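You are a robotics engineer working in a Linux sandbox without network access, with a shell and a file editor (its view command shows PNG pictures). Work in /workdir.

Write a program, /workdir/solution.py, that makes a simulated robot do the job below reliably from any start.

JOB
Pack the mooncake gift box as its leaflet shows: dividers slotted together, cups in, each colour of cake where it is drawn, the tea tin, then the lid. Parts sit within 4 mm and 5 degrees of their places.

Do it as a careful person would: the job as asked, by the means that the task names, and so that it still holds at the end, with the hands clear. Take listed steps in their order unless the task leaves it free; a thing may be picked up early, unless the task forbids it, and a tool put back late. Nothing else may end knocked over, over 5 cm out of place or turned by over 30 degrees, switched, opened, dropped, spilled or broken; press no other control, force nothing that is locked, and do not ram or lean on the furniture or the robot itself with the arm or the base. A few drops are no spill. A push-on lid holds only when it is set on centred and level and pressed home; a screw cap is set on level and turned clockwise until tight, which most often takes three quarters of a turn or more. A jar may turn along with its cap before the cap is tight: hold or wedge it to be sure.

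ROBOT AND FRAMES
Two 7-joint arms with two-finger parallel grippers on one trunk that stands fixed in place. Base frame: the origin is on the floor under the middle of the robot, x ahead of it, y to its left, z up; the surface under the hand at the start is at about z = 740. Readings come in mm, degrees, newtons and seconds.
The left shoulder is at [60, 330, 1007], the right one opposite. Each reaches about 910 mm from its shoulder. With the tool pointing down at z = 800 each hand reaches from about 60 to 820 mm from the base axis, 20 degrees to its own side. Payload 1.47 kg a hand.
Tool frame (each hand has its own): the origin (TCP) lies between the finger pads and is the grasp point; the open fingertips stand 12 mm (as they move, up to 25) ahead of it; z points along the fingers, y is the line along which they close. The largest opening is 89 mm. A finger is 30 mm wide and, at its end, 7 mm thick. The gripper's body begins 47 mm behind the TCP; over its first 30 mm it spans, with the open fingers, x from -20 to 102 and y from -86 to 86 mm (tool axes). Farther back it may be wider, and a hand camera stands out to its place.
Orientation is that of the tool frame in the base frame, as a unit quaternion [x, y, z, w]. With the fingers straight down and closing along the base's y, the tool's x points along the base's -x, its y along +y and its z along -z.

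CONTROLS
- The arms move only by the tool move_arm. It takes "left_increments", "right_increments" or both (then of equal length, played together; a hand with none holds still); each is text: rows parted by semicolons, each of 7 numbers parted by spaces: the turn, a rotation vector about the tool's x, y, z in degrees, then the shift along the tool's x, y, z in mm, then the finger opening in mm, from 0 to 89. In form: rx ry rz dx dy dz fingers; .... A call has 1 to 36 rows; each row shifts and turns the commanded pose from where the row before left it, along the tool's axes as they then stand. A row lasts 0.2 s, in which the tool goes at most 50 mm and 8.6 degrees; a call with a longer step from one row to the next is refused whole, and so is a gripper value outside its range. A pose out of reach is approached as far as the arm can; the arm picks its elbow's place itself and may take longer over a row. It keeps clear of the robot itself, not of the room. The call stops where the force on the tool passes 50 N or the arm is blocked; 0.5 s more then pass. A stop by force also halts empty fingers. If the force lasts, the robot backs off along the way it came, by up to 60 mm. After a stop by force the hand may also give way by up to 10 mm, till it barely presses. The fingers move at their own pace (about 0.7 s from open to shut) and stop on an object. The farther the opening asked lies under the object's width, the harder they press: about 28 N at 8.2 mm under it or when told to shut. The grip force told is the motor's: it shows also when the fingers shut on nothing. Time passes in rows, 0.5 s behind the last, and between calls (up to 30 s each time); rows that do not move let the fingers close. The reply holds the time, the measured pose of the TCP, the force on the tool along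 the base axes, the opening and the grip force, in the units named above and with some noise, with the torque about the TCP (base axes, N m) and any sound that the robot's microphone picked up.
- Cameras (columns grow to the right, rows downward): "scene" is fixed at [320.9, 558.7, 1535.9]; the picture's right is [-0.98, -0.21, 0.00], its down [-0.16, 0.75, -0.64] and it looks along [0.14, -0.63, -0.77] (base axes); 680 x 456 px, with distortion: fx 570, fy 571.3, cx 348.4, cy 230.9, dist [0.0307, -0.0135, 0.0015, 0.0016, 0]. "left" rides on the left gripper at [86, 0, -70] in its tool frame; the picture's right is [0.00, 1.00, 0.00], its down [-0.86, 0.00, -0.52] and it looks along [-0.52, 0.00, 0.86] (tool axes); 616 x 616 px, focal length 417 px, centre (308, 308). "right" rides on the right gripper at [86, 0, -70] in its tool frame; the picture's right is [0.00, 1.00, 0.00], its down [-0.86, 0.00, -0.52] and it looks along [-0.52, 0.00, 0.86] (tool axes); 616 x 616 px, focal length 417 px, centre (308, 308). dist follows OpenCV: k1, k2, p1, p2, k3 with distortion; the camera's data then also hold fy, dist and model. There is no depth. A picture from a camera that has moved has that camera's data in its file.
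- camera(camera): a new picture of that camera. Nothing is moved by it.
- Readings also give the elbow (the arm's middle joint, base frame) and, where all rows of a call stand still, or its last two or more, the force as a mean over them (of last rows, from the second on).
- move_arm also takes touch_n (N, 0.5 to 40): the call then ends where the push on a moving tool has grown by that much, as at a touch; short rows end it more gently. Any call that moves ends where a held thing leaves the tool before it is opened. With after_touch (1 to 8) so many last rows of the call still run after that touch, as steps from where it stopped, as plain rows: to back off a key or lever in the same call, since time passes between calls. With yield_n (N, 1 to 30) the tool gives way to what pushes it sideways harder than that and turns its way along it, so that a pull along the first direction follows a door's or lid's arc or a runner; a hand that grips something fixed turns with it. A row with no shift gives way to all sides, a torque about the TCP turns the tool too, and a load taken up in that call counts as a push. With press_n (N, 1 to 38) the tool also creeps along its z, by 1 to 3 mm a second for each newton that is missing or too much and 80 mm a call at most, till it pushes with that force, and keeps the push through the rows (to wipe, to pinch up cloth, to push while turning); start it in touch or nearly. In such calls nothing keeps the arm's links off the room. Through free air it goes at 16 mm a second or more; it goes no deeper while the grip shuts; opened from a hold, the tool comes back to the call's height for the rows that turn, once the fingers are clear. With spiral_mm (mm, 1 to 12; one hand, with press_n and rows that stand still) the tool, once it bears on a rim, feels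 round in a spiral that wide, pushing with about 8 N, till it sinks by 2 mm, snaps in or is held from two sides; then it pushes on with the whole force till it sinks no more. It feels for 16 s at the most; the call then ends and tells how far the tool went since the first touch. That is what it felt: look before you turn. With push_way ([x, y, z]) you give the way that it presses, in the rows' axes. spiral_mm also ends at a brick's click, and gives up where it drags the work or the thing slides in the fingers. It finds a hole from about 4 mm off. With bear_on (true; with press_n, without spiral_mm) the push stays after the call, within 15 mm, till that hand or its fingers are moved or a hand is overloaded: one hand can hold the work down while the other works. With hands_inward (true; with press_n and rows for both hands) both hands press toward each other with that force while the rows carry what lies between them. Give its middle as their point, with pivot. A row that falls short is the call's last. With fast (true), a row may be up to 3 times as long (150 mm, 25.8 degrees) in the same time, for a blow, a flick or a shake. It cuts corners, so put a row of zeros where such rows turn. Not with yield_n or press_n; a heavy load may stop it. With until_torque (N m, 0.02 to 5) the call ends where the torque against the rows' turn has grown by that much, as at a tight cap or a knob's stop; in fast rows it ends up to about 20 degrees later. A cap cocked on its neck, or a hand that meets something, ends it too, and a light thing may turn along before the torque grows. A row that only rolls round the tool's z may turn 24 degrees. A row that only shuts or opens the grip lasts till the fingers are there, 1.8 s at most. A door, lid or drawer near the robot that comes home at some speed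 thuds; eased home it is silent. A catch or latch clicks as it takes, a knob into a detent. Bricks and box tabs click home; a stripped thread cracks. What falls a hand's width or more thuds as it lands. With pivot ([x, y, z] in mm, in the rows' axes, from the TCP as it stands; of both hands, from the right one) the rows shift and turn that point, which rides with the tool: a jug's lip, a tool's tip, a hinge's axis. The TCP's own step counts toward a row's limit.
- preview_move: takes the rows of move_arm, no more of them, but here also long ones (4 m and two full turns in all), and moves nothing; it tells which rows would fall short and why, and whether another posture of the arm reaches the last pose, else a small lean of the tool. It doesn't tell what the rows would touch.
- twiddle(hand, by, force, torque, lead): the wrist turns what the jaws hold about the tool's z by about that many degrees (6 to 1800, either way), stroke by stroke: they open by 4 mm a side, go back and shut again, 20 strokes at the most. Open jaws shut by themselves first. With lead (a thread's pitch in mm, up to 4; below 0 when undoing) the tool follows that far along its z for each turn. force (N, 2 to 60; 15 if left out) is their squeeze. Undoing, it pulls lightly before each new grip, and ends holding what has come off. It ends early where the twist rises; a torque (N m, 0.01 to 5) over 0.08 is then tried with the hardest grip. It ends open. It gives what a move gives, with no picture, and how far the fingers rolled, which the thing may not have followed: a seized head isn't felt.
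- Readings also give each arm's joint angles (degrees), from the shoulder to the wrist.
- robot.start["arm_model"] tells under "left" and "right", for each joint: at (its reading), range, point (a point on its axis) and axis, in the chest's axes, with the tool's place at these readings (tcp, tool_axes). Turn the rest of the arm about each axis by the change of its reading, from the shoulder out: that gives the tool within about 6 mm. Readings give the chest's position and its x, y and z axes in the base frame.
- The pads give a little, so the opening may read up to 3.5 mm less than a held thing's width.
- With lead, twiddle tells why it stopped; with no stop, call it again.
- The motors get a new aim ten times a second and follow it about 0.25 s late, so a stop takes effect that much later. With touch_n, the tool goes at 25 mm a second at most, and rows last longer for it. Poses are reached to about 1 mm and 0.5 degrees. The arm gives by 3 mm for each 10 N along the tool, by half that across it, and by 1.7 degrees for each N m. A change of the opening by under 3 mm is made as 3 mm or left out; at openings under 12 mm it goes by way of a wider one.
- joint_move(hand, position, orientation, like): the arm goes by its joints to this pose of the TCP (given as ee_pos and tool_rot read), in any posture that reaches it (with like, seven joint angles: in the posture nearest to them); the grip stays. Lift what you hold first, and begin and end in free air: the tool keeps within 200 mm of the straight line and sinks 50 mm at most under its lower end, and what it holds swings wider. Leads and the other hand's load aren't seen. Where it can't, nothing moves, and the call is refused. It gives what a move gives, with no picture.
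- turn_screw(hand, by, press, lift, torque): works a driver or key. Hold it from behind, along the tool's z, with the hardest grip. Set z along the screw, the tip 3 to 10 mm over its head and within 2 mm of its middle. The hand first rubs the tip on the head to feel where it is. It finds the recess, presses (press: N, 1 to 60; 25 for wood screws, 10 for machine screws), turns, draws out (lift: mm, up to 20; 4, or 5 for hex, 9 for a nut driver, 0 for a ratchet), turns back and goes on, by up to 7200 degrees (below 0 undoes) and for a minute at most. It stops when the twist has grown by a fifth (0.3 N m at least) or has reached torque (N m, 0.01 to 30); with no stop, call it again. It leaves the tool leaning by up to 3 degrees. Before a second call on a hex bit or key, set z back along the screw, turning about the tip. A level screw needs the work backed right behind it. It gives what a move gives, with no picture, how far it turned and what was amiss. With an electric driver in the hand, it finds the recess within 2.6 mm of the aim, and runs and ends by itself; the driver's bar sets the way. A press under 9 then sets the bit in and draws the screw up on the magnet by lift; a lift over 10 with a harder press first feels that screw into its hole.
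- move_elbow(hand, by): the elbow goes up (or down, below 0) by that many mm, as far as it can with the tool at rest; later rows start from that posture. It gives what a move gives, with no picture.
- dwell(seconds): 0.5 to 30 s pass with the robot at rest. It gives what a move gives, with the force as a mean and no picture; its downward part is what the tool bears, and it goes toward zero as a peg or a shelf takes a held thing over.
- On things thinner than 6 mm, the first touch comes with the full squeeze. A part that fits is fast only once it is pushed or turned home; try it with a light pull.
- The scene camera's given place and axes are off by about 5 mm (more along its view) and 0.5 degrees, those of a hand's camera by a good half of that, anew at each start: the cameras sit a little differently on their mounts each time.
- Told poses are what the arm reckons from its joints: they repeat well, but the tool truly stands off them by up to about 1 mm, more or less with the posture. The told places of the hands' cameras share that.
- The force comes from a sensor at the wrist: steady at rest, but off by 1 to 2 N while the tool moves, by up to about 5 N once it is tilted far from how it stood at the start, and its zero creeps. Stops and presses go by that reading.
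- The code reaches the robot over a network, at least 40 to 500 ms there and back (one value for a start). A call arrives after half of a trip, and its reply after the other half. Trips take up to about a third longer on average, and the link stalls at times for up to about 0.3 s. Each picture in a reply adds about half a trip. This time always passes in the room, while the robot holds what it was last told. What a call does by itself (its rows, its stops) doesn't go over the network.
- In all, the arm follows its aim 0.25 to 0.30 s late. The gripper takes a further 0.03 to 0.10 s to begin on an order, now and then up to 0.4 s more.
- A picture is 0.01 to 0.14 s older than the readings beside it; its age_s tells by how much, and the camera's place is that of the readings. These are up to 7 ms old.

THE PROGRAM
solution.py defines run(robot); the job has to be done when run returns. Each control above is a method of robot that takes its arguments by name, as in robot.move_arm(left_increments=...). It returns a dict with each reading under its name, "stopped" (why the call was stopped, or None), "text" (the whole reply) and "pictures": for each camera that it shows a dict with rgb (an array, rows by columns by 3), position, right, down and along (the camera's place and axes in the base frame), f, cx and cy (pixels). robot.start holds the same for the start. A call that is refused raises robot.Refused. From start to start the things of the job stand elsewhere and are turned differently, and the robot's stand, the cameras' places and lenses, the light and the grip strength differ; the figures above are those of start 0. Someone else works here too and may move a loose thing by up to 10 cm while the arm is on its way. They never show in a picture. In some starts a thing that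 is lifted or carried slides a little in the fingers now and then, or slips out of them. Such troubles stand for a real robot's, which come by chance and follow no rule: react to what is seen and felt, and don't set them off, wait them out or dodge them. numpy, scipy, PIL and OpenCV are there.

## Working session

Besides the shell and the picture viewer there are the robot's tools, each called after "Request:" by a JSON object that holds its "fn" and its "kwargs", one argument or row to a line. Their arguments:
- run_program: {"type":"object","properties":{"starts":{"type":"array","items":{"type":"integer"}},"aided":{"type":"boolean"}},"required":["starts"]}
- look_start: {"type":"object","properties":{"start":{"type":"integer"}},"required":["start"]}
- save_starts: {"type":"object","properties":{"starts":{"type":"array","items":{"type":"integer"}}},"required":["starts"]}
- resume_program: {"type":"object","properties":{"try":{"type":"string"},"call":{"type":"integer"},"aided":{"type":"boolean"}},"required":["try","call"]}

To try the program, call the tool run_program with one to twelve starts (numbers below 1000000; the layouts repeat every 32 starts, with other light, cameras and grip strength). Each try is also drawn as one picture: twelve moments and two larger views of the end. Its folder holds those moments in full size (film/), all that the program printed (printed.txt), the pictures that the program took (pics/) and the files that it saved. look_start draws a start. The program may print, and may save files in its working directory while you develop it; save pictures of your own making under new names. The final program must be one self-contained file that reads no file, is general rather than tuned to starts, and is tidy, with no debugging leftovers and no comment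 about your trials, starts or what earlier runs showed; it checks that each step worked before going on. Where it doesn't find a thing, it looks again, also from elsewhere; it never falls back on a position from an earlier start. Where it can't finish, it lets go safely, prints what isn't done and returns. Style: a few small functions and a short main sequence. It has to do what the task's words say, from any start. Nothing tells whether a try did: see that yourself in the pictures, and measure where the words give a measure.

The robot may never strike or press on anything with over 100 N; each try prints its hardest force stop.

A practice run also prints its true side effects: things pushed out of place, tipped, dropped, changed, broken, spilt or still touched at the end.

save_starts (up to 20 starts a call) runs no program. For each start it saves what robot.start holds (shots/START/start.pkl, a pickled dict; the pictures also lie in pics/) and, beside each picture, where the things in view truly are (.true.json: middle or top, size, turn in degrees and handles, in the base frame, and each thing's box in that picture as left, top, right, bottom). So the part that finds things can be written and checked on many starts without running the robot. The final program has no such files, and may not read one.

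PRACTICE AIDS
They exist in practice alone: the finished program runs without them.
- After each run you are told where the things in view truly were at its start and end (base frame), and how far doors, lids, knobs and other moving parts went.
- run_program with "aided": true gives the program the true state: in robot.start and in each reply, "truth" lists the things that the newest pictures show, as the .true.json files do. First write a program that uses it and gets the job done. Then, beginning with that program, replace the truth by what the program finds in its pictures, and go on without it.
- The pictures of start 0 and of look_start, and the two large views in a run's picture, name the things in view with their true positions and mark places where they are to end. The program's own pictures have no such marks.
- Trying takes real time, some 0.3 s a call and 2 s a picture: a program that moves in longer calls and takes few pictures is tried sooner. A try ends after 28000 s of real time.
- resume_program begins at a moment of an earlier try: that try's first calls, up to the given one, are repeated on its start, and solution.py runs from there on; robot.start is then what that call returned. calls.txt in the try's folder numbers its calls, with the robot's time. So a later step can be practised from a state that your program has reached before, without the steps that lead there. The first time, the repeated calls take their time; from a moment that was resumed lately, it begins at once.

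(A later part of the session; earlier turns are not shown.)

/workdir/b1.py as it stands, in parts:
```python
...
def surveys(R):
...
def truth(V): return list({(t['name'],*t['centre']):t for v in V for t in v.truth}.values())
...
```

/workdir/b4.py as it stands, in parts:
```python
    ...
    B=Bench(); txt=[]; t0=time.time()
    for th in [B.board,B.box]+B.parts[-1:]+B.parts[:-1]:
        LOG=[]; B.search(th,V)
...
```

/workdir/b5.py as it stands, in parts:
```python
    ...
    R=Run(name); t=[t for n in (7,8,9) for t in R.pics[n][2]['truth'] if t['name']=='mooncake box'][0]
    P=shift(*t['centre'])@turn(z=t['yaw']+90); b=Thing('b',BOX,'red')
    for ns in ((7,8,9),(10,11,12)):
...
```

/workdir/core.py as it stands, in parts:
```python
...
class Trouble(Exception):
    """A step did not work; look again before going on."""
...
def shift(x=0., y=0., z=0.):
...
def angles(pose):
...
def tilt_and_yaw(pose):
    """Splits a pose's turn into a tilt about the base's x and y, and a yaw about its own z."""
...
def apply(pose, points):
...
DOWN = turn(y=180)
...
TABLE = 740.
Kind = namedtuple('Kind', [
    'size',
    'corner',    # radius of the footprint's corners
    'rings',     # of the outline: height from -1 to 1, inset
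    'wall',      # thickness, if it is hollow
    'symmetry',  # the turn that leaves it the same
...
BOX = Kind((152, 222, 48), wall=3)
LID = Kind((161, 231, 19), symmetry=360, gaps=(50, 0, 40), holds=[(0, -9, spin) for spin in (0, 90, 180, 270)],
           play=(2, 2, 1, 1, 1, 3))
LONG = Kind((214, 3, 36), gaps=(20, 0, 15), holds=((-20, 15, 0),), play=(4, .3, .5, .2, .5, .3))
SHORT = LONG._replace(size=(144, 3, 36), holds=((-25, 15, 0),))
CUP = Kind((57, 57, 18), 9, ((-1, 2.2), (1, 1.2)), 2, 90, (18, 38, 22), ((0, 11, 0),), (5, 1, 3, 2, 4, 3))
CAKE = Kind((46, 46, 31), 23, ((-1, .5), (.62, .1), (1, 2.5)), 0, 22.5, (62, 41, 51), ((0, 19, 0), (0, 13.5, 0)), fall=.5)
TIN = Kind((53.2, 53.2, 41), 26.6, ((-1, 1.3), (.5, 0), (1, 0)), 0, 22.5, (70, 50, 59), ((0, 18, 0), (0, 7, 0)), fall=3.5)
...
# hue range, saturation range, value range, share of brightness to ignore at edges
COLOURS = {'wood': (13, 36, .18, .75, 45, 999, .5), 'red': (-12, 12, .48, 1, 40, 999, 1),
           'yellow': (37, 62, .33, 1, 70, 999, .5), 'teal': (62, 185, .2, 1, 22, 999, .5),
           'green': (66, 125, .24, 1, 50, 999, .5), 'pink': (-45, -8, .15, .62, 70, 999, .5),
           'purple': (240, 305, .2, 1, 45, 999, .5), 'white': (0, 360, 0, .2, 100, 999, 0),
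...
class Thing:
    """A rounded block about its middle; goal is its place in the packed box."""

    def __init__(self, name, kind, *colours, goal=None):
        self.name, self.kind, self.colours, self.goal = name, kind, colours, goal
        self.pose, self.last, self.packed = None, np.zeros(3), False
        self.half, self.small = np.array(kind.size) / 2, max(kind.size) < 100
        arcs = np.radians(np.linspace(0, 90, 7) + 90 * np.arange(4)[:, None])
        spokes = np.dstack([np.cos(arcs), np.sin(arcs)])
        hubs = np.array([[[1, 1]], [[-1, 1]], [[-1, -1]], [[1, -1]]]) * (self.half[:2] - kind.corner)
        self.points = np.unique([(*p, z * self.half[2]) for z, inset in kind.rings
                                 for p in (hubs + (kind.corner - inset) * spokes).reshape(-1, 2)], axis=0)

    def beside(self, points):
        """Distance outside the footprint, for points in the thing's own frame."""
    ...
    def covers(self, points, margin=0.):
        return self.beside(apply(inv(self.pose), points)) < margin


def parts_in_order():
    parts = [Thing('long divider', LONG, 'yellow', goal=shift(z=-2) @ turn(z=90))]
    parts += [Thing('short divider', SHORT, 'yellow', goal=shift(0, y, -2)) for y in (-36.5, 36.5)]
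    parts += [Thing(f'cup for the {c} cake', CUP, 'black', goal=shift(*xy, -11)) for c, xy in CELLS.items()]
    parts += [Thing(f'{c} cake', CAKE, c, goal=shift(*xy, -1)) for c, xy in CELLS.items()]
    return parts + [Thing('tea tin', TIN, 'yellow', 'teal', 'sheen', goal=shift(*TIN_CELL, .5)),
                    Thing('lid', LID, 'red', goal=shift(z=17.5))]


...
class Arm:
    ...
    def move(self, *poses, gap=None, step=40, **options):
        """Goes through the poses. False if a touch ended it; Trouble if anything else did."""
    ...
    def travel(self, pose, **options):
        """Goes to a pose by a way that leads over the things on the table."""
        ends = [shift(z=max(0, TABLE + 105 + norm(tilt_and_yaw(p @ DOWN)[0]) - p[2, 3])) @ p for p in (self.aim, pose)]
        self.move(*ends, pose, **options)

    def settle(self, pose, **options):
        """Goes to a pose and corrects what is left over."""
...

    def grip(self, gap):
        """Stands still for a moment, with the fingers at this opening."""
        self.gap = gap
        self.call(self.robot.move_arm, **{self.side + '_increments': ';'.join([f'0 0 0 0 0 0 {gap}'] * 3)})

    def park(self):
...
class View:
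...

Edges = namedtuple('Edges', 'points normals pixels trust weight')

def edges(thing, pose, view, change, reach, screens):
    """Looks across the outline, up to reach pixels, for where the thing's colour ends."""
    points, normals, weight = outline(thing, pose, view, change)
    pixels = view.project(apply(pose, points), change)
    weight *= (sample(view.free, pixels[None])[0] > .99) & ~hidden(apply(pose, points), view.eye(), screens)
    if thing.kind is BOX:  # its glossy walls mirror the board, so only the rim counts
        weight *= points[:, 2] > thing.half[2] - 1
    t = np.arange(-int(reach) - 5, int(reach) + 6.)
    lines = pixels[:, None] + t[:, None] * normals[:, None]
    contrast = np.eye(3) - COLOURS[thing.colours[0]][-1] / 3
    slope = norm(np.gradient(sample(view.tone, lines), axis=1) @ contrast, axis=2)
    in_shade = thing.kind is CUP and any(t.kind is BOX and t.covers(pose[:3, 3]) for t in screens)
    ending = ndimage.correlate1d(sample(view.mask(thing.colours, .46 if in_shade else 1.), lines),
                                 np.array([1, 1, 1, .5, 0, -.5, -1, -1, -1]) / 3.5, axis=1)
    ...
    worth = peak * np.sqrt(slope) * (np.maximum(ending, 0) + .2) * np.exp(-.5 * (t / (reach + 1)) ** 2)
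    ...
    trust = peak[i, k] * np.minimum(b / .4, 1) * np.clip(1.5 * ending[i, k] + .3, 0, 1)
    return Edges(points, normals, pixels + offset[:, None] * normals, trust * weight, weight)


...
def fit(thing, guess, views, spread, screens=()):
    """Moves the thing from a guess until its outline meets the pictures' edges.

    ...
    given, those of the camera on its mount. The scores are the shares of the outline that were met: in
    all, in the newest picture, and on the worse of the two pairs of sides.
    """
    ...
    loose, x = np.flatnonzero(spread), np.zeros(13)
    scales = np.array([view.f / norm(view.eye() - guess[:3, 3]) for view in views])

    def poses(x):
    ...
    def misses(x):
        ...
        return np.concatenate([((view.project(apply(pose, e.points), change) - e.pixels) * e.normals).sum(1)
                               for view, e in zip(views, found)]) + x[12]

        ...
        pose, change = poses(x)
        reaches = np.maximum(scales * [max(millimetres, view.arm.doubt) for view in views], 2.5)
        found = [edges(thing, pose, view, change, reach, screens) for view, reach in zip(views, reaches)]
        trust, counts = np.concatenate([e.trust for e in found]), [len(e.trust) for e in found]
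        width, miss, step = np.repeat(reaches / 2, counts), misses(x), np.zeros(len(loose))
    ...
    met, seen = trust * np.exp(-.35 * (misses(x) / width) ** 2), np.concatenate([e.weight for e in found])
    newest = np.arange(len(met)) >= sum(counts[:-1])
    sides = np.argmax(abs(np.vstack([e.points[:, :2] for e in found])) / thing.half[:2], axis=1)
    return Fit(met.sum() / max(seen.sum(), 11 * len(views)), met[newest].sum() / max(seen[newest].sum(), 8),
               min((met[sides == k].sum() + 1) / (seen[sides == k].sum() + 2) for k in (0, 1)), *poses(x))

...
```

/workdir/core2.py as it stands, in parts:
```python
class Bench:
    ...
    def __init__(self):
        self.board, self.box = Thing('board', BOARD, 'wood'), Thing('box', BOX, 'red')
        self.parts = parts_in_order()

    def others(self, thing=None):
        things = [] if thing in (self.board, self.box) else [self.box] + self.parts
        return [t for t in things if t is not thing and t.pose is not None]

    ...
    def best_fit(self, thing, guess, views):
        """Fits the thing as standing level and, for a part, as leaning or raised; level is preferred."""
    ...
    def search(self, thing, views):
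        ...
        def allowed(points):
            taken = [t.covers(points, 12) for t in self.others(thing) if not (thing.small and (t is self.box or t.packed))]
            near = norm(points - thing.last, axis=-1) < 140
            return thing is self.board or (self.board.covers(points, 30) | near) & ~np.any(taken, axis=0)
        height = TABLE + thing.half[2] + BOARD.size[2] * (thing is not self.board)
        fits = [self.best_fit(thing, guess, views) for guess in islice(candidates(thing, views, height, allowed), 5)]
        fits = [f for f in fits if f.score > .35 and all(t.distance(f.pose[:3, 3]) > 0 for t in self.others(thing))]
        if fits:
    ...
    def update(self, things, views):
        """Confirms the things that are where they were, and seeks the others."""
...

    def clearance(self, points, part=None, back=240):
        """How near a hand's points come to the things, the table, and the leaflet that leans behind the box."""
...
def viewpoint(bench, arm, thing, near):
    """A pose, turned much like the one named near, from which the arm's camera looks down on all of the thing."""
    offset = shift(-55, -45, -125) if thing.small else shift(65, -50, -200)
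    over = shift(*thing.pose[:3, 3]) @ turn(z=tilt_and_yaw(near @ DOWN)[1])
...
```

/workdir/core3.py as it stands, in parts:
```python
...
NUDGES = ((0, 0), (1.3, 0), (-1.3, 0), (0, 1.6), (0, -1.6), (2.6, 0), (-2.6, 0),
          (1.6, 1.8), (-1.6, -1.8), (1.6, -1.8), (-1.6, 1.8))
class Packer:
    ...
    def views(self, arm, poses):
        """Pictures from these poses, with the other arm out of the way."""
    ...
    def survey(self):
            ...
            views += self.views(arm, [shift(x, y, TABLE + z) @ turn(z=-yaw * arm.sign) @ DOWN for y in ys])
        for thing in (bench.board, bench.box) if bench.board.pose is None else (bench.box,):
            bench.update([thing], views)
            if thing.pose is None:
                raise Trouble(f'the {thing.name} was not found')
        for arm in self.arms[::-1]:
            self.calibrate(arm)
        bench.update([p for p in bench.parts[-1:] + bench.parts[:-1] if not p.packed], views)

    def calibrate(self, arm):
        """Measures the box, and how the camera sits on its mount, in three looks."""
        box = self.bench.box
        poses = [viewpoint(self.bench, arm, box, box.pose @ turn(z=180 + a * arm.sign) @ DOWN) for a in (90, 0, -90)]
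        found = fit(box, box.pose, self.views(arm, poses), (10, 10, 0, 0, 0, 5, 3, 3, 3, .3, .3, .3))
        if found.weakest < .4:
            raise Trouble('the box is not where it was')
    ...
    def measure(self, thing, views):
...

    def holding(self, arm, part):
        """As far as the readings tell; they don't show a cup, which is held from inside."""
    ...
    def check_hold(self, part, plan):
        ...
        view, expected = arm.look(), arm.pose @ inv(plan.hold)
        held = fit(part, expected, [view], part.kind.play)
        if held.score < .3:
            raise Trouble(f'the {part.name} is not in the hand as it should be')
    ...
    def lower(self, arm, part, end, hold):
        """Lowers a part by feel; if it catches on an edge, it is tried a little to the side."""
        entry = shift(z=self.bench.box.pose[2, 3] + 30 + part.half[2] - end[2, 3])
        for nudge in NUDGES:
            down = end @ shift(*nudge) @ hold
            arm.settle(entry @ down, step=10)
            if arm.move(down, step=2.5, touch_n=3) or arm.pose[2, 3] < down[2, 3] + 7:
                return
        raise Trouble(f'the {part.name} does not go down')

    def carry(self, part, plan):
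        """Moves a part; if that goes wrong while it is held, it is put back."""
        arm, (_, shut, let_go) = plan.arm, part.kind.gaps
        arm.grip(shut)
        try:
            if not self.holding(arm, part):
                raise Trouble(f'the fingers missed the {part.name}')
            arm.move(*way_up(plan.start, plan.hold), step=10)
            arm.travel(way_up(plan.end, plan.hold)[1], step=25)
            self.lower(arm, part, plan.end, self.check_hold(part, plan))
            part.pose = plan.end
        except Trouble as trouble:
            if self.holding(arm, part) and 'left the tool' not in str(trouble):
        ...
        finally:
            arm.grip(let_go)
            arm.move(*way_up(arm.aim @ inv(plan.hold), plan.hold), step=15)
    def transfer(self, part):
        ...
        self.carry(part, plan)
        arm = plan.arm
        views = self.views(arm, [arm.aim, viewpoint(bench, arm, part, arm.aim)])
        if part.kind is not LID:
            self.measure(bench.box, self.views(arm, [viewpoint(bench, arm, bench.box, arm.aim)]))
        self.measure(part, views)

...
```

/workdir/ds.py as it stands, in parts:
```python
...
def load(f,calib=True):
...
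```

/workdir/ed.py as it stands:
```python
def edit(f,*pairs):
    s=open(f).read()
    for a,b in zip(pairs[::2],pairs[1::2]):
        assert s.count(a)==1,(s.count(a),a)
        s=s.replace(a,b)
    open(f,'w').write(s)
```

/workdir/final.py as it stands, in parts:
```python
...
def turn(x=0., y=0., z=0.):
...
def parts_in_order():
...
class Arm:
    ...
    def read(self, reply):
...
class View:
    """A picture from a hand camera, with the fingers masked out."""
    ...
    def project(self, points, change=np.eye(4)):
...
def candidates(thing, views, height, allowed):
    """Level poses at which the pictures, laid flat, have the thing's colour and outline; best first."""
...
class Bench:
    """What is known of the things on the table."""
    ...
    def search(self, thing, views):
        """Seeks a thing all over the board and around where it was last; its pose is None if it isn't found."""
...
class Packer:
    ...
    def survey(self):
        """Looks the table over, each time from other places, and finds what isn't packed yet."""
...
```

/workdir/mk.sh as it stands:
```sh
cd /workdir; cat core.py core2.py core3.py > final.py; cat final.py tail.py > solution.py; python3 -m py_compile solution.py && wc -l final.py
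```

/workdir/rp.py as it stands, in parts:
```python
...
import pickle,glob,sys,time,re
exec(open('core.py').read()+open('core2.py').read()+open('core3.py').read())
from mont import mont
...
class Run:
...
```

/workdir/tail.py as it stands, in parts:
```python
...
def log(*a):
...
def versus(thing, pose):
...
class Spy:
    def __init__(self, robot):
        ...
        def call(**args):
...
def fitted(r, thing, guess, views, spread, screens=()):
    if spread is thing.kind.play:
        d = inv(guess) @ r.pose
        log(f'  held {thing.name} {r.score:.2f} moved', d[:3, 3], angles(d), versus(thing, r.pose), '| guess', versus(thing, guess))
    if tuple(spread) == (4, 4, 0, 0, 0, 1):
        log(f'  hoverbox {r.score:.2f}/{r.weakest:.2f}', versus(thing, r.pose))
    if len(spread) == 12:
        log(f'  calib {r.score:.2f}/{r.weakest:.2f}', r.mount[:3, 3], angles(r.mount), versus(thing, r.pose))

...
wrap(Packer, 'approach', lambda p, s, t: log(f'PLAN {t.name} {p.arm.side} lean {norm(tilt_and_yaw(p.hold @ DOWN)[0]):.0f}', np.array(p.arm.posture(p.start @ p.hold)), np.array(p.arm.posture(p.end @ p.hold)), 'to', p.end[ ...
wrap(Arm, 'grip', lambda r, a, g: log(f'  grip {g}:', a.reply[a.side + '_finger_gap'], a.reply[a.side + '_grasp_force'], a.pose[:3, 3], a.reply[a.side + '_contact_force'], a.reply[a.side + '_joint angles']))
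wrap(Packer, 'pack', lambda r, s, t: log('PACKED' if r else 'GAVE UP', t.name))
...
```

```bash
cd /workdir && cp core.py core_v2.py && cp core2.py core2_v2.py && cp core3.py core3_v2.py && cat > /tmp/e.py <<'EOF'
import sys; sys.path.insert(0,'/workdir')
from ed import edit
edit('core.py',
"""LONG = Kind((214, 3, 36), gaps=(20, 0, 15), holds=((-20, 15, 0),), play=(4, .3, .5, .2, .5, .3))""",
"""MOON = Kind((85.5, 85.5, 19), 42.75, ((1, 0),))  # the gold disc on the lid
LONG = Kind((214, 3, 36), gaps=(20, 0, 15), holds=((-20, 15, 0),), play=(4, .3, .5, .2, .5, .3))""",
"play=(2, 2, 1, 1, 1, 3))", "play=(2, 2, 2, 2, 2, 3))",
"(18, 38, 22)", "(18, 41, 22)",
"(62, 41, 51)", "(62, 43.5, 51)",
"""'red': (-12, 12, .48, 1, 40, 999, 1),
""", """'red': (-12, 12, .48, 1, 40, 999, 1),
           'pale red': (-8, 8, .3, 1, 110, 999, 1),
""",
"""    def __init__(self, name, kind, *colours, goal=None):
        self.name, self.kind, self.colours, self.goal = name, kind, colours, goal
""","""    def __init__(self, name, kind, *colours, goal=None, marks=()):
        self.name, self.kind, self.colours, self.goal, self.shapes = name, kind, colours, goal, (self, *marks)
""",
"""Thing('lid', LID, 'red', goal=shift(z=17.5))]""",
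"""Thing('lid', LID, 'red', 'pale red', goal=shift(z=17.5), marks=[Thing('moon', MOON, 'yellow', 'sheen')])]""",
"""        ends = [shift(z=max(0, TABLE + 105 + norm(tilt_and_yaw(p @ DOWN)[0]) - p[2, 3])) @ p for p in (self.aim, pose)]
        self.move(*ends, pose, **options)
""","""        self.move(*(shift(z=max(0, TABLE + 135 - p[2, 3])) @ p for p in (self.aim, pose)), pose, **options)
""",
'''    def grip(self, gap):
        """Stands still for a moment, with the fingers at this opening."""
        self.gap = gap
        self.call(self.robot.move_arm, **{self.side + '_increments': ';'.join([f'0 0 0 0 0 0 {gap}'] * 3)})
''','''    def grip(self, *gaps):
        """Stands still for a moment at each of these openings of the fingers; gives their force."""
        self.gap, rows = gaps[-1], [f'0 0 0 0 0 0 {gap}' for gap in np.repeat(gaps, 3)]
        self.call(self.robot.move_arm, **{self.side + '_increments': ';'.join(rows)})
        return self.reply[self.side + '_grasp_force']
''',
"""'points normals pixels trust weight')""","""'points normals pixels trust weight sides')""",
"""    if thing.kind is BOX:  # its glossy walls mirror the board, so only the rim counts
        weight *= points[:, 2] > thing.half[2] - 1
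""","""    sides = np.argmax(abs(points[:, :2]) / thing.half[:2], axis=1) | 2 * (thing.kind is MOON)
    if thing.kind is BOX:  # a glossy wall that is seen at a flat angle mirrors the board
        eye = abs(apply(inv(pose), view.eye()))
        weight *= (points[:, 2] > thing.half[2] - 1) | (eye - thing.half > .3 * eye[2])[sides]
""",
"trust * weight, weight)","trust * weight, weight, sides)",
"""and on the worse of the two pairs of sides.""","""and on the worst pair of sides.""",
"""    scales = np.array([view.f / norm(view.eye() - guess[:3, 3]) for view in views])
""","""    sights = list(product(views, thing.shapes))
""",
"""                               for view, e in zip(views, found)]) + x[12]""",
"""                               for (view, _), e in zip(sights, found)]) + x[12]""",
"""        reaches = np.maximum(scales * [max(millimetres, view.arm.doubt) for view in views], 2.5)
        found = [edges(thing, pose, view, change, reach, screens) for view, reach in zip(views, reaches)]
""","""        reaches = np.array([max(2.5, max(millimetres, view.arm.doubt) * view.f / norm(view.eye() - guess[:3, 3]))
                            for view, _ in sights])
        found = [edges(shape, pose, view, change, reach, screens) for (view, shape), reach in zip(sights, reaches)]
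""",
"""    newest = np.arange(len(met)) >= sum(counts[:-1])
    sides = np.argmax(abs(np.vstack([e.points[:, :2] for e in found])) / thing.half[:2], axis=1)
""","""    newest, sides = np.repeat([view is views[-1] for view, _ in sights], counts), np.concatenate([e.sides for e in found])
""",
"for k in (0, 1)), *poses(x))","for k in set(sides)), *poses(x))",
)
edit('core2.py',
"Thing('box', BOX, 'red')","Thing('box', BOX, 'red', 'pale red')",
"shift(65, -50, -200)","shift(25, -45, -210)",
)
edit('core3.py',
"""        held = fit(part, expected, [view], part.kind.play)
""","""        held = fit(part, expected, [view], part.kind.play + (0, 1))
""",
"""        entry = shift(z=self.bench.box.pose[2, 3] + 30 + part.half[2] - end[2, 3])
        for nudge in NUDGES:
            down = end @ shift(*nudge) @ hold
            arm.settle(entry @ down, step=10)
            if arm.move(down, step=2.5, touch_n=3) or arm.pose[2, 3] < down[2, 3] + 7:
                return
""","""        entry = shift(z=self.bench.box.pose[2, 3] + 36 + part.half[2] - end[2, 3])
        slack = 12 if part.kind in (LONG, SHORT) else 7
        for nudge in NUDGES:
            down = end @ shift(*nudge) @ hold
            arm.settle(entry @ down, step=10)
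            if arm.move(down, step=2.5, touch_n=3) or arm.pose[2, 3] < down[2, 3] + slack:
                part.pose = arm.pose @ inv(hold)
                return
            arm.move(entry @ down, step=10)
""",
"""    def holding(self, arm, part):""",'''    def take(self, arm, part):
        """Shuts the fingers; on a cake little by little, till they just hold it."""
        gap = part.kind.gaps[1]
        if part.kind is CAKE:
            any(arm.grip(gap - squeeze + 3.3, gap - squeeze) > 2.4 for squeeze in range(6))
        else:
            arm.grip(gap)
        if not self.holding(arm, part):
            raise Trouble(f'the fingers missed the {part.name}')

    def holding(self, arm, part):''',
"""        arm, (_, shut, let_go) = plan.arm, part.kind.gaps
        arm.grip(shut)
        try:
            if not self.holding(arm, part):
                raise Trouble(f'the fingers missed the {part.name}')
""","""        arm = plan.arm
        try:
            self.take(arm, part)
""",
"""            part.pose = plan.end
""","",
"arm.grip(let_go)","arm.grip(part.kind.gaps[2])",
)
edit('tail.py',"if spread is thing.kind.play:","if spread[:6] == thing.kind.play:",
"moved', d[:3, 3], angles(d),","moved', d[:3, 3], angles(d), 'mount', r.mount[:3, 3],",
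"lambda r, a, g: log(f'  grip {g}:'","lambda r, a, *g: log(f'  grip {g[-1]}:'")
EOF
python3 /tmp/e.py && sh mk.sh && sed -i "s/Thing('b',BOX,'red')/Thing('b',BOX,'red','pale red')/" rp.py b2.py b5.py && (python3 b5.py rim 011_start0 011_start1 011_start11 011_start2 012_start1 012_start11 012_start3 012_start4 012_start6 012_start7 012_start8 & python3 b4.py 012_start5 012_start1 012_start3 012_start4 012_start6 012_start7 012_start8 012_start11 011_start0 011_start2 009_start13 009_start23; wait)
```

```text
766 final.py
rim one 66 mean [-0.01  0.21 -0.01] rms [0.31 0.7  0.1 ] max [1.05 3.15 0.31] min scores [0.71 0.56]
rim three 22 mean [-0.04 -0.12 -0.21] rms [0.72 0.55 0.44] max [1.26 1.23 0.75] min scores [0.8  0.67]
rim survey 11 mean [ 0.16  0.16 -0.13] rms [0.98 1.03 0.38] max [1.6  1.99 0.63] min scores [0.58 0.39]
012_start5 20 long divider [ 2.7 -3.2  0. ] s0.64 k0 tt0
012_start1 19 white cake [0.3 0.2 0.5] s0.46 k0 tt0
012_start3 19 
012_start4 19 cup/yellow cake [-3.2  3.5  0. ] s0.78 k0 tt0
012_start6 19 long divider [-0.2 -1.3  0. ] s0.82 k2 tt0
012_start7 19 
012_start8 19 long divider [ 0.1 -1.9  0. ] s0.76 k2 tt0
012_start11 20 
011_start0 20 long divider [ 0.7 -1.7  0. ] s0.85 k1 tt0
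011_start2 19 white cake [2.  1.  0.5] s0.41 k0 tt0
009_start13 19 long divider [ 0.07 -0.52  0.  ] s0.87 k1 tt0
009_start23 18 short divider [ 0.68 12.73  0.  ] s0.65 k2 tt0; cup/purple cake MISSING [np.float64(0.25), np.float64(0.22), np.float64(0.34), np.float64(0.35), np.float64(0.2)]; white cake [2.   0.36 3.5 ] s0.46 k0 tt26
```

```bash
cd /workdir && cat > b6.py <<'EOF'
"""Box and lid candidates in the first survey."""
from b1 import *
if sys.argv[1].endswith('.py'): exec(open(sys.argv.pop(1)).read())
ob=Bench.best_fit
def bf(s,*a):
    r=ob(s,*a); LOG.append(r); return r
Bench.best_fit=bf
for name in sys.argv[1:]:
    if name.startswith('009'):
        import ds; s,D,T,A=ds.load(f'runs/{name}/data.pkl'); V=[]
        for d in D[:4]:
            a=A[d['side']]; a.pose=d['tool']; a.reply={a.side+'_finger_gap':d['gap']}; V.append(View(d['pic'],a))
    else:
        R=Run(name); V=[R.view(n) for n in (3,4,5,6)]; T=truth(V+[R.view(7)])
        for a in R.A.values(): a.mount=np.eye(4); a.doubt=6
    B=Bench(); txt=[]
    for th in [B.board,B.box]+B.parts[-1:]:
        LOG=[]; B.search(th,V)
        if th is B.board: continue
        t=[t for t in T if t['name']==('mooncake box' if th is B.box else 'mooncake box lid')][0]
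        txt.append(th.name+' '+' '.join('%s%.2f/%.2f'%('*' if norm((f.pose[:3,3]-t['centre'])[:2])<6 else '',f.score,f.weakest) for f in LOG))
    print(name,' | '.join(txt),flush=True)
EOF
(python3 b6.py 012_start5 012_start1 012_start3 012_start4 012_start6 012_start7 012_start8  & python3 b6.py 012_start11 011_start0 011_start2 009_start13 009_start23 009_start4 009_start5 009_start6; wait)
```

```text
012_start11 box 0.77/0.68 0.49/0.08 0.44/0.11 0.34/0.21 0.54/0.45 | lid *0.83/0.75 0.30/0.19 0.31/0.20 0.33/0.21 0.15/0.05
012_start5 box *0.69/0.54 0.55/0.31 0.33/0.09 0.35/0.11 0.34/0.10 | lid *0.78/0.67 0.32/0.16 0.31/0.13 0.31/0.15 0.27/0.06
011_start0 box *0.88/0.86 0.34/0.09 0.57/0.39 0.31/0.05 0.44/0.19 | lid *0.77/0.69 0.31/0.13 0.32/0.14 0.27/0.20 0.29/0.18
012_start1 box *0.67/0.47 0.55/0.35 0.43/0.05 0.39/0.14 0.38/0.08 | lid *0.65/0.48 0.48/0.26 0.35/0.12 0.34/0.12 0.23/0.12
011_start2 box *0.72/0.62 0.46/0.14 0.56/0.38 0.40/0.07 0.43/0.20 | lid *0.85/0.73 0.33/0.16 0.26/0.05 0.35/0.19 0.31/0.09
012_start3 box *0.87/0.80 0.41/0.11 0.52/0.26 0.45/0.20 0.42/0.10 | lid *0.85/0.72 0.38/0.18 0.36/0.11 0.34/0.14 0.22/0.08
012_start4 box *0.80/0.71 0.43/0.07 0.47/0.32 0.33/0.19 0.45/0.10 | lid *0.79/0.62 0.34/0.11 0.38/0.13 0.12/0.05 0.31/0.09
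009_start13 box *0.78/0.68 0.42/0.05 0.49/0.19 0.42/0.06 0.32/0.09 | lid *0.86/0.71 0.33/0.11 0.30/0.11 0.28/0.06 0.24/0.13
012_start6 box *0.76/0.69 0.59/0.37 0.35/0.07 0.45/0.18 0.38/0.10 | lid *0.77/0.58 0.36/0.17 0.35/0.16 0.29/0.06 0.26/0.17
009_start23 box *0.62/0.47 0.27/0.09 0.38/0.34 0.25/0.18 0.23/0.05 | lid *0.72/0.63 0.26/0.12 0.27/0.12 0.23/0.08 0.16/0.14
012_start7 box 0.67/0.59 0.30/0.07 0.47/0.25 0.32/0.18 0.28/0.11 | lid *0.73/0.66 0.33/0.11 0.32/0.12 0.26/0.06 0.21/0.08
009_start4 box *0.72/0.67 0.35/0.05 0.38/0.23 0.36/0.09 0.26/0.15 | lid *0.75/0.64 0.24/0.11 0.27/0.10 0.08/0.05 0.23/0.06
012_start8 box *0.86/0.82 0.43/0.07 0.54/0.35 0.44/0.07 0.41/0.20 | lid *0.90/0.75 0.40/0.18 0.37/0.15 0.34/0.08 0.15/0.08
009_start5 box *0.79/0.77 0.40/0.06 0.54/0.24 0.40/0.08 0.42/0.08 | lid *0.79/0.63 0.29/0.08 0.30/0.08 0.25/0.07 0.25/0.06
009_start6 box *0.77/0.73 0.40/0.22 0.33/0.05 0.29/0.11 0.35/0.06 | lid *0.84/0.75 0.35/0.14 0.28/0.12 0.27/0.04 0.22/0.11
```

```bash
cd /workdir && (python3 b3.py lid 012_start3 012_start6 012_start7 012_start8 012_start11 011_start0 011_start2 011_start11 & python3 b2.py 012_start3 012_start8 011_start2; wait)
```

```text
mooncake box lid in    n=  5 xy 1.86/2.7 z +0.0/0.0 tilt 0.0/0 yaw 1.1 score 0.89/0.78 newest 0.80 011_start2:145 012_start6:114
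mooncake box lid out   n= 11 xy 1.51/3.0 z +0.0/0.0 tilt 0.0/0 yaw 1.2 score 0.87/0.73 newest 0.69 012_start7:108 012_start6:67
1 208 close 208 err [1.   1.37 2.1 ]
     good score [0.01 0.24 0.71 0.94 1.  ] weakest [0.05 0.08 0.5  0.64 0.84 0.91]
4 208 close 1 err [4.   4.09 4.41]
     good score [0.91 0.91 0.91 0.91 0.91] weakest [0.85 0.85 0.85 0.85 0.85 0.85]
     bad score [0.01 0.09 0.41 0.77 1.  ] weakest [0.05 0.06 0.15 0.24 0.5  0.64]
7 208 close 0 err [7.01 7.09 7.32]
     bad score [0.01 0.04 0.38 0.77 0.99] weakest [0.04 0.05 0.09 0.13 0.5  0.5 ]
12 208 close 0 err [12.01 12.06 12.31]
     bad score [0.01 0.03 0.38 0.79 1.  ] weakest [0.05 0.05 0.1  0.14 0.5  0.5 ]
25 208 close 0 err [25.   25.06 25.18]
     bad score [0.01 0.03 0.32 0.71 1.  ] weakest [0.04 0.05 0.09 0.11 0.5  0.5 ]
60 208 close 0 err [60.   60.03 60.12]
     bad score [0.   0.02 0.31 0.55 0.78] weakest [0.04 0.06 0.09 0.12 0.31 0.5 ]
```

```bash
cd /workdir && cat > b7.py <<'EOF'
"""Lid: outline against disc."""
from b1 import *
for name in sys.argv[1:]:
    R=Run(name); sv={n for ns in surveys(R) for n in ns}
    print(name,[(t['centre'],t['yaw']) for t in truth([R.view(n) for n in (3,4,5,6,7)]) if t['name']=='mooncake box'])
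    for m in re.finditer(r'p(\d+) \d+s\]   track (lid) (True|False) \S+ \[(.*?)\]',R.log):
        n=int(m[1])
        if n in sv or n==12: continue
        V=[R.view(n-1),R.view(n)]; T=truth(V); t=[t for t in T if t['name']=='mooncake box lid'][0]
        P=shift(*t['centre'])@shift(z=-12.5)@turn(z=t['yaw']+90)
        lid=parts_in_order()[-1]; moon=lid.shapes[1]; out=[]
        for shapes in ((lid,),(moon,),(lid,moon)):
            lid.shapes=shapes; f=fit(lid,P@shift(1,1),V,(10,10,0,0,0,20)); d=inv(P)@f.pose
            out.append('%s %.1f %.2f/%.2f'%(d[:2,3],angles(d)[2],f.score,f.weakest))
        r=[]
        for v in V:
            e=edges(moon,f.pose,v,np.eye(4),6,()); k=e.trust>.1
            r.append(np.median(((e.pixels-v.project(apply(f.pose,e.points)))*e.normals).sum(1)[k])*norm(v.eye()-P[:3,3])/v.f)
        print('  ',n,t['centre'],' | '.join(out),np.array(r),flush=True)
EOF
python3 b7.py 012_start3 012_start6 012_start7 012_start8 012_start11 011_start0 011_start2 011_start11
```

```text
012_start3 [([501.0, -118.0, 776.0], -92.0)]
   25 [639.0, 133.0, 774.0] [-0.3 -0.5] -0.6 0.88/0.84 | [-0.1 -0.1] -0.7 0.92/0.88 | [-0.1 -0.4] -0.6 0.89/0.83 [-0.7 -0.2]
   38 [639.0, 133.0, 774.0] [-0.4 -0.9] -0.6 0.90/0.85 | [-0.2 -0.5] -0.9 0.93/0.90 | [-0.2 -0.7] -0.7 0.91/0.84 [-0.7 -0.1]
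   57 [639.0, 133.0, 774.0] [-0.3 -0.9] -0.6 0.86/0.83 | [ 0.2 -0.4] -0.9 0.90/0.84 | [-0.  -0.6] -0.7 0.88/0.80 [-0.2 -0.3]
   143 [639.0, 133.0, 774.0] [ 0.6 -1.8] -0.6 0.94/0.91 | [ 0.6 -2. ] -0.0 0.98/0.96 | [ 0.6 -2. ] -0.6 0.96/0.92 [-0.1 -0.2]
   146 [502.0, -118.0, 806.0] [-0.  -1.1] 0.2 0.95/0.94 | [-0.1 -1.5] 0.3 0.98/0.97 | [-0.  -1.4] 0.2 0.96/0.90 [-0.3 -0.3]
012_start6 [([501.0, -3.0, 776.0], -96.0)]
   67 [653.0, 218.0, 774.0] [-0.4 -0.2] -0.0 0.65/0.61 | [-0.   1.1] 0.1 0.82/0.78 | [-0.   1.2] -0.2 0.73/0.53 [0.3 0.2]
   111 [653.0, 218.0, 774.0] [-0.7 -0.4] 0.1 0.83/0.64 | [-1.5 -1.1] 0.4 0.98/0.95 | [-1. -1.] 0.1 0.84/0.63 [0.1 0.2]
   114 [502.0, 0.0, 806.0] [-1.3 -1.1] -0.6 0.76/0.71 | [-2.1 -1.1] 0.2 0.97/0.96 | [-2.1 -1.1] -0.1 0.78/0.54 [0.2 0.1]
012_start7 [([522.0, 4.0, 776.0], -85.0)]
   108 [632.0, 249.0, 774.0] [-2.  -1.8] -0.5 0.78/0.71 | [-2.6 -1.7] -0.5 0.87/0.85 | [-2.4 -1.8] -0.4 0.83/0.73 [ 0.1 -0.1]
   116 [632.0, 249.0, 774.0] [-0.5 -2.4] -0.3 0.83/0.79 | [-0.4 -2.3] 0.1 0.96/0.94 | [-0.4 -2.3] -0.3 0.92/0.82 [-0.2 -0.5]
   119 [521.0, 6.0, 806.0] [-0.5 -2. ] 0.4 0.86/0.82 | [-0.3 -2.3] 0.0 0.96/0.94 | [-0.3 -2.2] 0.4 0.92/0.86 [-0.5 -0.2]
012_start8 [([555.0, -29.0, 776.0], -88.0)]
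   37 [674.0, 232.0, 774.0] [-0.3 -0.2] -0.3 0.74/0.59 | [-0.2  0.9] 0.3 0.92/0.88 | [-0.2  0.9] -0.3 0.81/0.48 [0.2 0.1]
   123 [674.0, 232.0, 774.0] [ 0.4 -1.1] -0.1 0.90/0.86 | [ 0.4 -1.3] -0.3 0.96/0.94 | [ 0.4 -1.3] -0.0 0.91/0.83 [0.  0.1]
   134 [673.0, 234.0, 798.0] [-0.3  2.6] 1.1 0.39/0.38 | [-0.1  6.6] -2.2 0.41/0.37 | [-0.4  6.2] 1.1 0.33/0.09 [ 0.3 -4.3]
   136 [673.0, 234.0, 798.0] [-1.   1.9] 5.5 0.26/0.15 | [-1.1  5.5] -3.4 0.30/0.25 | [-0.7  4.4] 0.4 0.24/0.15 [-1.1 -0.2]
   146 [673.0, 234.0, 798.0] [-0.4  3. ] 1.0 0.40/0.41 | [-0.1  7.1] -2.3 0.41/0.36 | [-0.5  6.6] 1.1 0.34/0.09 [ 0.3 -3.5]
   148 [673.0, 234.0, 798.0] [-1.   1.6] 5.5 0.26/0.15 | [-0.4  5. ] 1.7 0.30/0.28 | [-0.4  4.2] 0.3 0.25/0.16 [-1.1  0.1]
   158 [673.0, 234.0, 798.0] [-0.5  2.7] 1.1 0.39/0.38 | [-0.2  6.8] -1.9 0.41/0.37 | [-0.5  6.5] 1.1 0.33/0.10 [ 0.3 -4.1]
   160 [673.0, 234.0, 798.0] [-1.  2.] 5.0 0.27/0.19 | [-1.5  5.8] -2.3 0.30/0.23 | [-1.3  5.5] 5.1 0.28/0.14 [-0.5  0.6]
   170 [673.0, 234.0, 798.0] [-0.5  3.1] 1.1 0.41/0.40 | [-0.2  7.1] -2.6 0.41/0.36 | [-1.   4.9] 1.5 0.29/0.15 [-0.9 -5.2]
   172 [673.0, 234.0, 798.0] [-1.1  2.1] 5.6 0.26/0.15 | [-0.5  5.2] 2.9 0.30/0.28 | [-0.2  4.6] 1.9 0.24/0.17 [-1.2  0.1]
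   182 [673.0, 234.0, 798.0] [-0.5  2.5] 1.2 0.39/0.37 | [-0.1  6.7] -1.4 0.41/0.37 | [-0.5  6.2] 1.2 0.33/0.09 [ 0.2 -3.8]
   184 [673.0, 234.0, 798.0] [0.  1.8] 4.5 0.23/0.20 | [-0.9  5.1] 0.9 0.30/0.27 | [-1.2  4.6] 5.4 0.27/0.12 [-1.2  0.2]
   194 [673.0, 234.0, 798.0] [-0.4  2.5] 1.2 0.39/0.38 | [-0.   6.7] -2.2 0.41/0.36 | [-0.3  6.4] 1.1 0.33/0.10 [ 0.3 -3.4]
   196 [673.0, 234.0, 798.0] [-1.1  2. ] 5.0 0.26/0.16 | [-1.6  5.6] -1.6 0.31/0.24 | [-1.5  5.1] 5.1 0.28/0.14 [-0.7  0.3]
   206 [673.0, 234.0, 798.0] [-0.7  3. ] 1.1 0.40/0.39 | [-0.3  7.1] -1.6 0.40/0.37 | [-0.7  6.5] 1.1 0.33/0.08 [ 0.1 -3.8]
   208 [673.0, 234.0, 798.0] [-1.3  1.9] 5.6 0.26/0.14 | [-0.9  5.2] -1.1 0.29/0.27 | [-1.4  4.7] 5.6 0.27/0.12 [-1.2  0.4]
012_start11 [([589.0, -158.0, 776.0], -95.0)]
   104 [740.0, 64.0, 774.0] [-0.3 -1.2] -0.7 0.81/0.66 | [-1.  -0.2] -0.3 0.96/0.94 | [-1.  -0.2] -1.2 0.82/0.60 [0.3 0.3]
   107 [587.0, -157.0, 806.0] [ 0.1 -1.2] -0.7 0.87/0.74 | [-0.7 -0.4] -0.1 0.94/0.90 | [-0.5 -0.4] -1.1 0.82/0.61 [0.3 0.4]
011_start0 [([488.0, -79.0, 776.0], -90.0)]
011_start2 [([538.0, -100.0, 776.0], -90.0)]
   142 [667.0, 135.0, 774.0] [ 0.5 -2. ] -0.1 0.84/0.82 | [ 0.7 -2.4] -0.1 0.98/0.95 | [ 0.7 -2.3] 0.1 0.90/0.80 [0.3 0.3]
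   145 [537.0, -98.0, 806.0] [-0.1 -2.4] 0.4 0.92/0.87 | [ 0.1 -2.7] -0.3 0.98/0.96 | [ 0.1 -2.7] 0.4 0.95/0.87 [0.3 0.2]
011_start11 [([589.0, -158.0, 776.0], -95.0)]
```

```bash
cd /workdir && cat > /tmp/e.py <<'EOF'
import sys; sys.path.insert(0,'/workdir')
from ed import edit
edit('core.py',
"        return self.beside(apply(inv(self.pose), points)) < margin",
"        return self.pose is not None and self.beside(apply(inv(self.pose), points)) < margin")
edit('core2.py',
"""        self.parts = parts_in_order()
""","""        self.parts = parts_in_order()
        self.lid = self.parts[-1]
""",
"""        things = [] if thing in (self.board, self.box) else [self.box] + self.parts
""","""        things = [self.lid] if thing is self.box else [self.box] + self.parts
""",
"""            taken = [t.covers(points, 12) for t in self.others(thing) if not (thing.small and (t is self.box or t.packed))]
""","""            taken = [t.covers(points, 12) for t in self.others(thing)
                     if thing.kind in (LONG, SHORT) or not (t is self.box or t.packed)]
""")
edit('core3.py',
"""        for thing in (bench.board, bench.box) if bench.board.pose is None else (bench.box,):
            bench.update([thing], views)
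            if thing.pose is None:
                raise Trouble(f'the {thing.name} was not found')
        for arm in self.arms[::-1]:
            self.calibrate(arm)
        bench.update([p for p in bench.parts[-1:] + bench.parts[:-1] if not p.packed], views)
""","""        if bench.board.pose is None:
            bench.find(bench.board, views)
        bench.update([bench.lid], views)
        if bench.lid.pose is None or not bench.box.covers(bench.lid.pose[:3, 3], 40):
            bench.find(bench.box, views)
            for arm in self.arms[::-1]:
                self.measure_box(arm)
        bench.update([part for part in bench.parts if not part.packed], views)
""",
'''    def calibrate(self, arm):
        """Measures the box, and how the camera sits on its mount, in three looks."""
        box = self.bench.box
        poses = [viewpoint(self.bench, arm, box, box.pose @ turn(z=180 + a * arm.sign) @ DOWN) for a in (90, 0, -90)]
        found = fit(box, box.pose, self.views(arm, poses), (10, 10, 0, 0, 0, 5, 3, 3, 3, .3, .3, .3))
''','''    def measure_box(self, arm):
        """Measures the box from three sides; an arm's first such looks also tell how its camera is mounted."""
        box, mount = self.bench.box, (3, 3, 3, .3, .3, .3) if arm.doubt else ()
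        poses = [viewpoint(self.bench, arm, box, box.pose @ turn(z=180 + a * arm.sign) @ DOWN) for a in (90, 0, -90)]
        found = fit(box, box.pose, self.views(arm, poses), (10, 10, 0, 0, 0, 5, *mount))
''',
"""            self.measure(bench.box, self.views(arm, [viewpoint(bench, arm, bench.box, arm.aim)]))
""","""            self.measure_box(arm)
""")
edit('core2.py',
"""    def clearance(self""","""    def find(self, thing, views):
        self.update([thing], views)
        if thing.pose is None:
            raise Trouble(f'the {thing.name} was not found')

    def clearance(self""")
edit('tail.py',"""    if len(spread) == 12:
""","""    if tuple(spread) == (10, 10, 0, 0, 0, 5):
        log(f'  rebox {r.score:.2f}/{r.weakest:.2f}', (r.pose - guess)[:2, 3], versus(thing, r.pose))
    if len(spread) == 12:
""")
edit('b4.py',"[B.board,B.box]+B.parts[-1:]+B.parts[:-1]","[B.board,B.lid,B.box]+B.parts[:-1]")
edit('b6.py',"[B.board,B.box]+B.parts[-1:]","[B.board,B.lid,B.box]")
EOF
python3 /tmp/e.py && sh mk.sh && (python3 b6.py 012_start5 012_start1 012_start8  & python3 b6.py 012_start6  009_start23 009_start4; wait); cat t8.py
```

```text
774 final.py
012_start5 lid 0.33/0.09 *0.78/0.67 0.30/0.07 0.28/0.09 0.26/0.09 | box *0.69/0.54 0.33/0.09 0.34/0.10 0.28/0.09 0.32/0.09
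012_start6 lid *0.77/0.58 0.38/0.06 0.30/0.09 0.24/0.09 0.30/0.07 | box *0.76/0.69 0.35/0.07 0.38/0.10 0.30/0.07 0.31/0.08
012_start1 lid 0.32/0.08 0.31/0.07 *0.65/0.48 0.27/0.08 0.48/0.26 | box *0.67/0.47 0.43/0.05 0.38/0.08 0.42/0.06 0.39/0.09
009_start23 lid 0.24/0.05 0.33/0.04 *0.72/0.63 0.26/0.07 0.25/0.07 | box *0.62/0.47 0.27/0.09 0.23/0.05 0.24/0.09 0.18/0.06
012_start8 lid 0.31/0.08 0.38/0.06 *0.90/0.75 0.27/0.10 0.32/0.09 | box *0.86/0.82 0.43/0.07 0.44/0.07 0.37/0.08 0.36/0.07
009_start4 lid 0.31/0.06 0.30/0.07 *0.75/0.64 0.28/0.08 0.26/0.07 | box *0.72/0.67 0.35/0.05 0.36/0.09 0.29/0.05 0.32/0.08
from ds import *
seen=set()
def world(s):
    T=things(s); B=Bench(); b=[t for t in T if t['name']=='mooncake box'][0]
    B.box.pose=shift(*b['centre'])@turn(z=b['yaw']+90); B.board.pose=B.box.pose@shift(55,0,-30)
    pool={k:[t for t in T if t['name']==n] for k,n in ((id(LONG),'long divider'),(id(SHORT),'short divider'),(id(CUP),'cake cup'),(id(CAKE),'mooncake'),(id(TIN),'tea tin'),(id(LID),'mooncake box lid'))}
    rng=np.random.default_rng(s)
    for p in B.parts:
        L=pool[id(p.kind)]
        if not L: continue
        t=L.pop(rng.integers(len(L))); c=np.array(t['centre'],float)
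        if p.kind is LID: p.pose=shift(*c[:2],761.5)@turn(z=t['yaw']+90); continue
        q=apply(inv(B.board.pose),c); d=np.abs(q[:2])-B.board.half[:2]; k=d.argmax(); o=np.zeros(3); o[k]=np.sign(q[k]); o=B.board.pose[:3,:3]@o
        p.pose=shift(*c)@turn(*np.cross([0,0,1],o)*t['tilt'])@turn(z=t['yaw'])
    return B
class R: pass
if __name__=='__main__':
  for s in range(int(sys.argv[1]),int(sys.argv[2])):
    r=R(); r.start=pickle.load(open(f'shots/{s}/start.pkl','rb')); arms=[Arm(r,'left'),Arm(r,'right')]
    for a in arms: a.pose=a.rest; a.parked=True
    B=world(s); out=[]; t0=time.time()
    for p in B.parts:
        if p.pose is None: out.append('?'); continue
        txt=''
        for k in range(3):
            try: pl=plan_step(B,arms,p)
            except Trouble: txt+='FAIL'+str(apply(inv(B.box.pose),p.pose[:3,3]).round())+str(p.pose[:3,3])+str(norm(tilt_and_yaw(p.pose)[0]).round()); break
            lean=norm(tilt_and_yaw(pl.hold@DOWN)[0]); txt+=pl.arm.side[0].upper()+(f'{lean:.0f}' if lean>1 else '')
            try: viewpoint(B,pl.arm,p,pl.start@pl.hold)
            except Trouble: txt+='(noview)'
            for a in arms: a.pose=a.rest; a.parked=True
            pl.arm.pose=way_up(pl.end,pl.hold)[1]; pl.arm.parked=False; p.pose=pl.end@shift(z=-p.kind.fall)
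            if norm(p.pose[:3,3]-B.goal(p)[:3,3])<1: break
            txt+='>'
        p.pose=B.goal(p); p.packed=True; out.append(txt)
    print(s,' '.join(out[:3]),'|',' '.join(out[3:8]),'|',' '.join(out[8:13]),'|',' '.join(out[13:]),round(time.time()-t0),flush=True)
```

```bash
cd /workdir && python3 - <<'EOF'
from ed import edit
edit('core2.py',"""        fits = [self.best_fit(thing, guess, views) for guess in islice(candidates(thing, views, height, allowed), 5)]
""","""        guesses = islice(candidates(thing, views, height, allowed), 8 if thing is self.lid else 5)
        fits = [self.best_fit(thing, guess, views) for guess in guesses]
""")
EOF
sh mk.sh
```

```text
775 final.py
```

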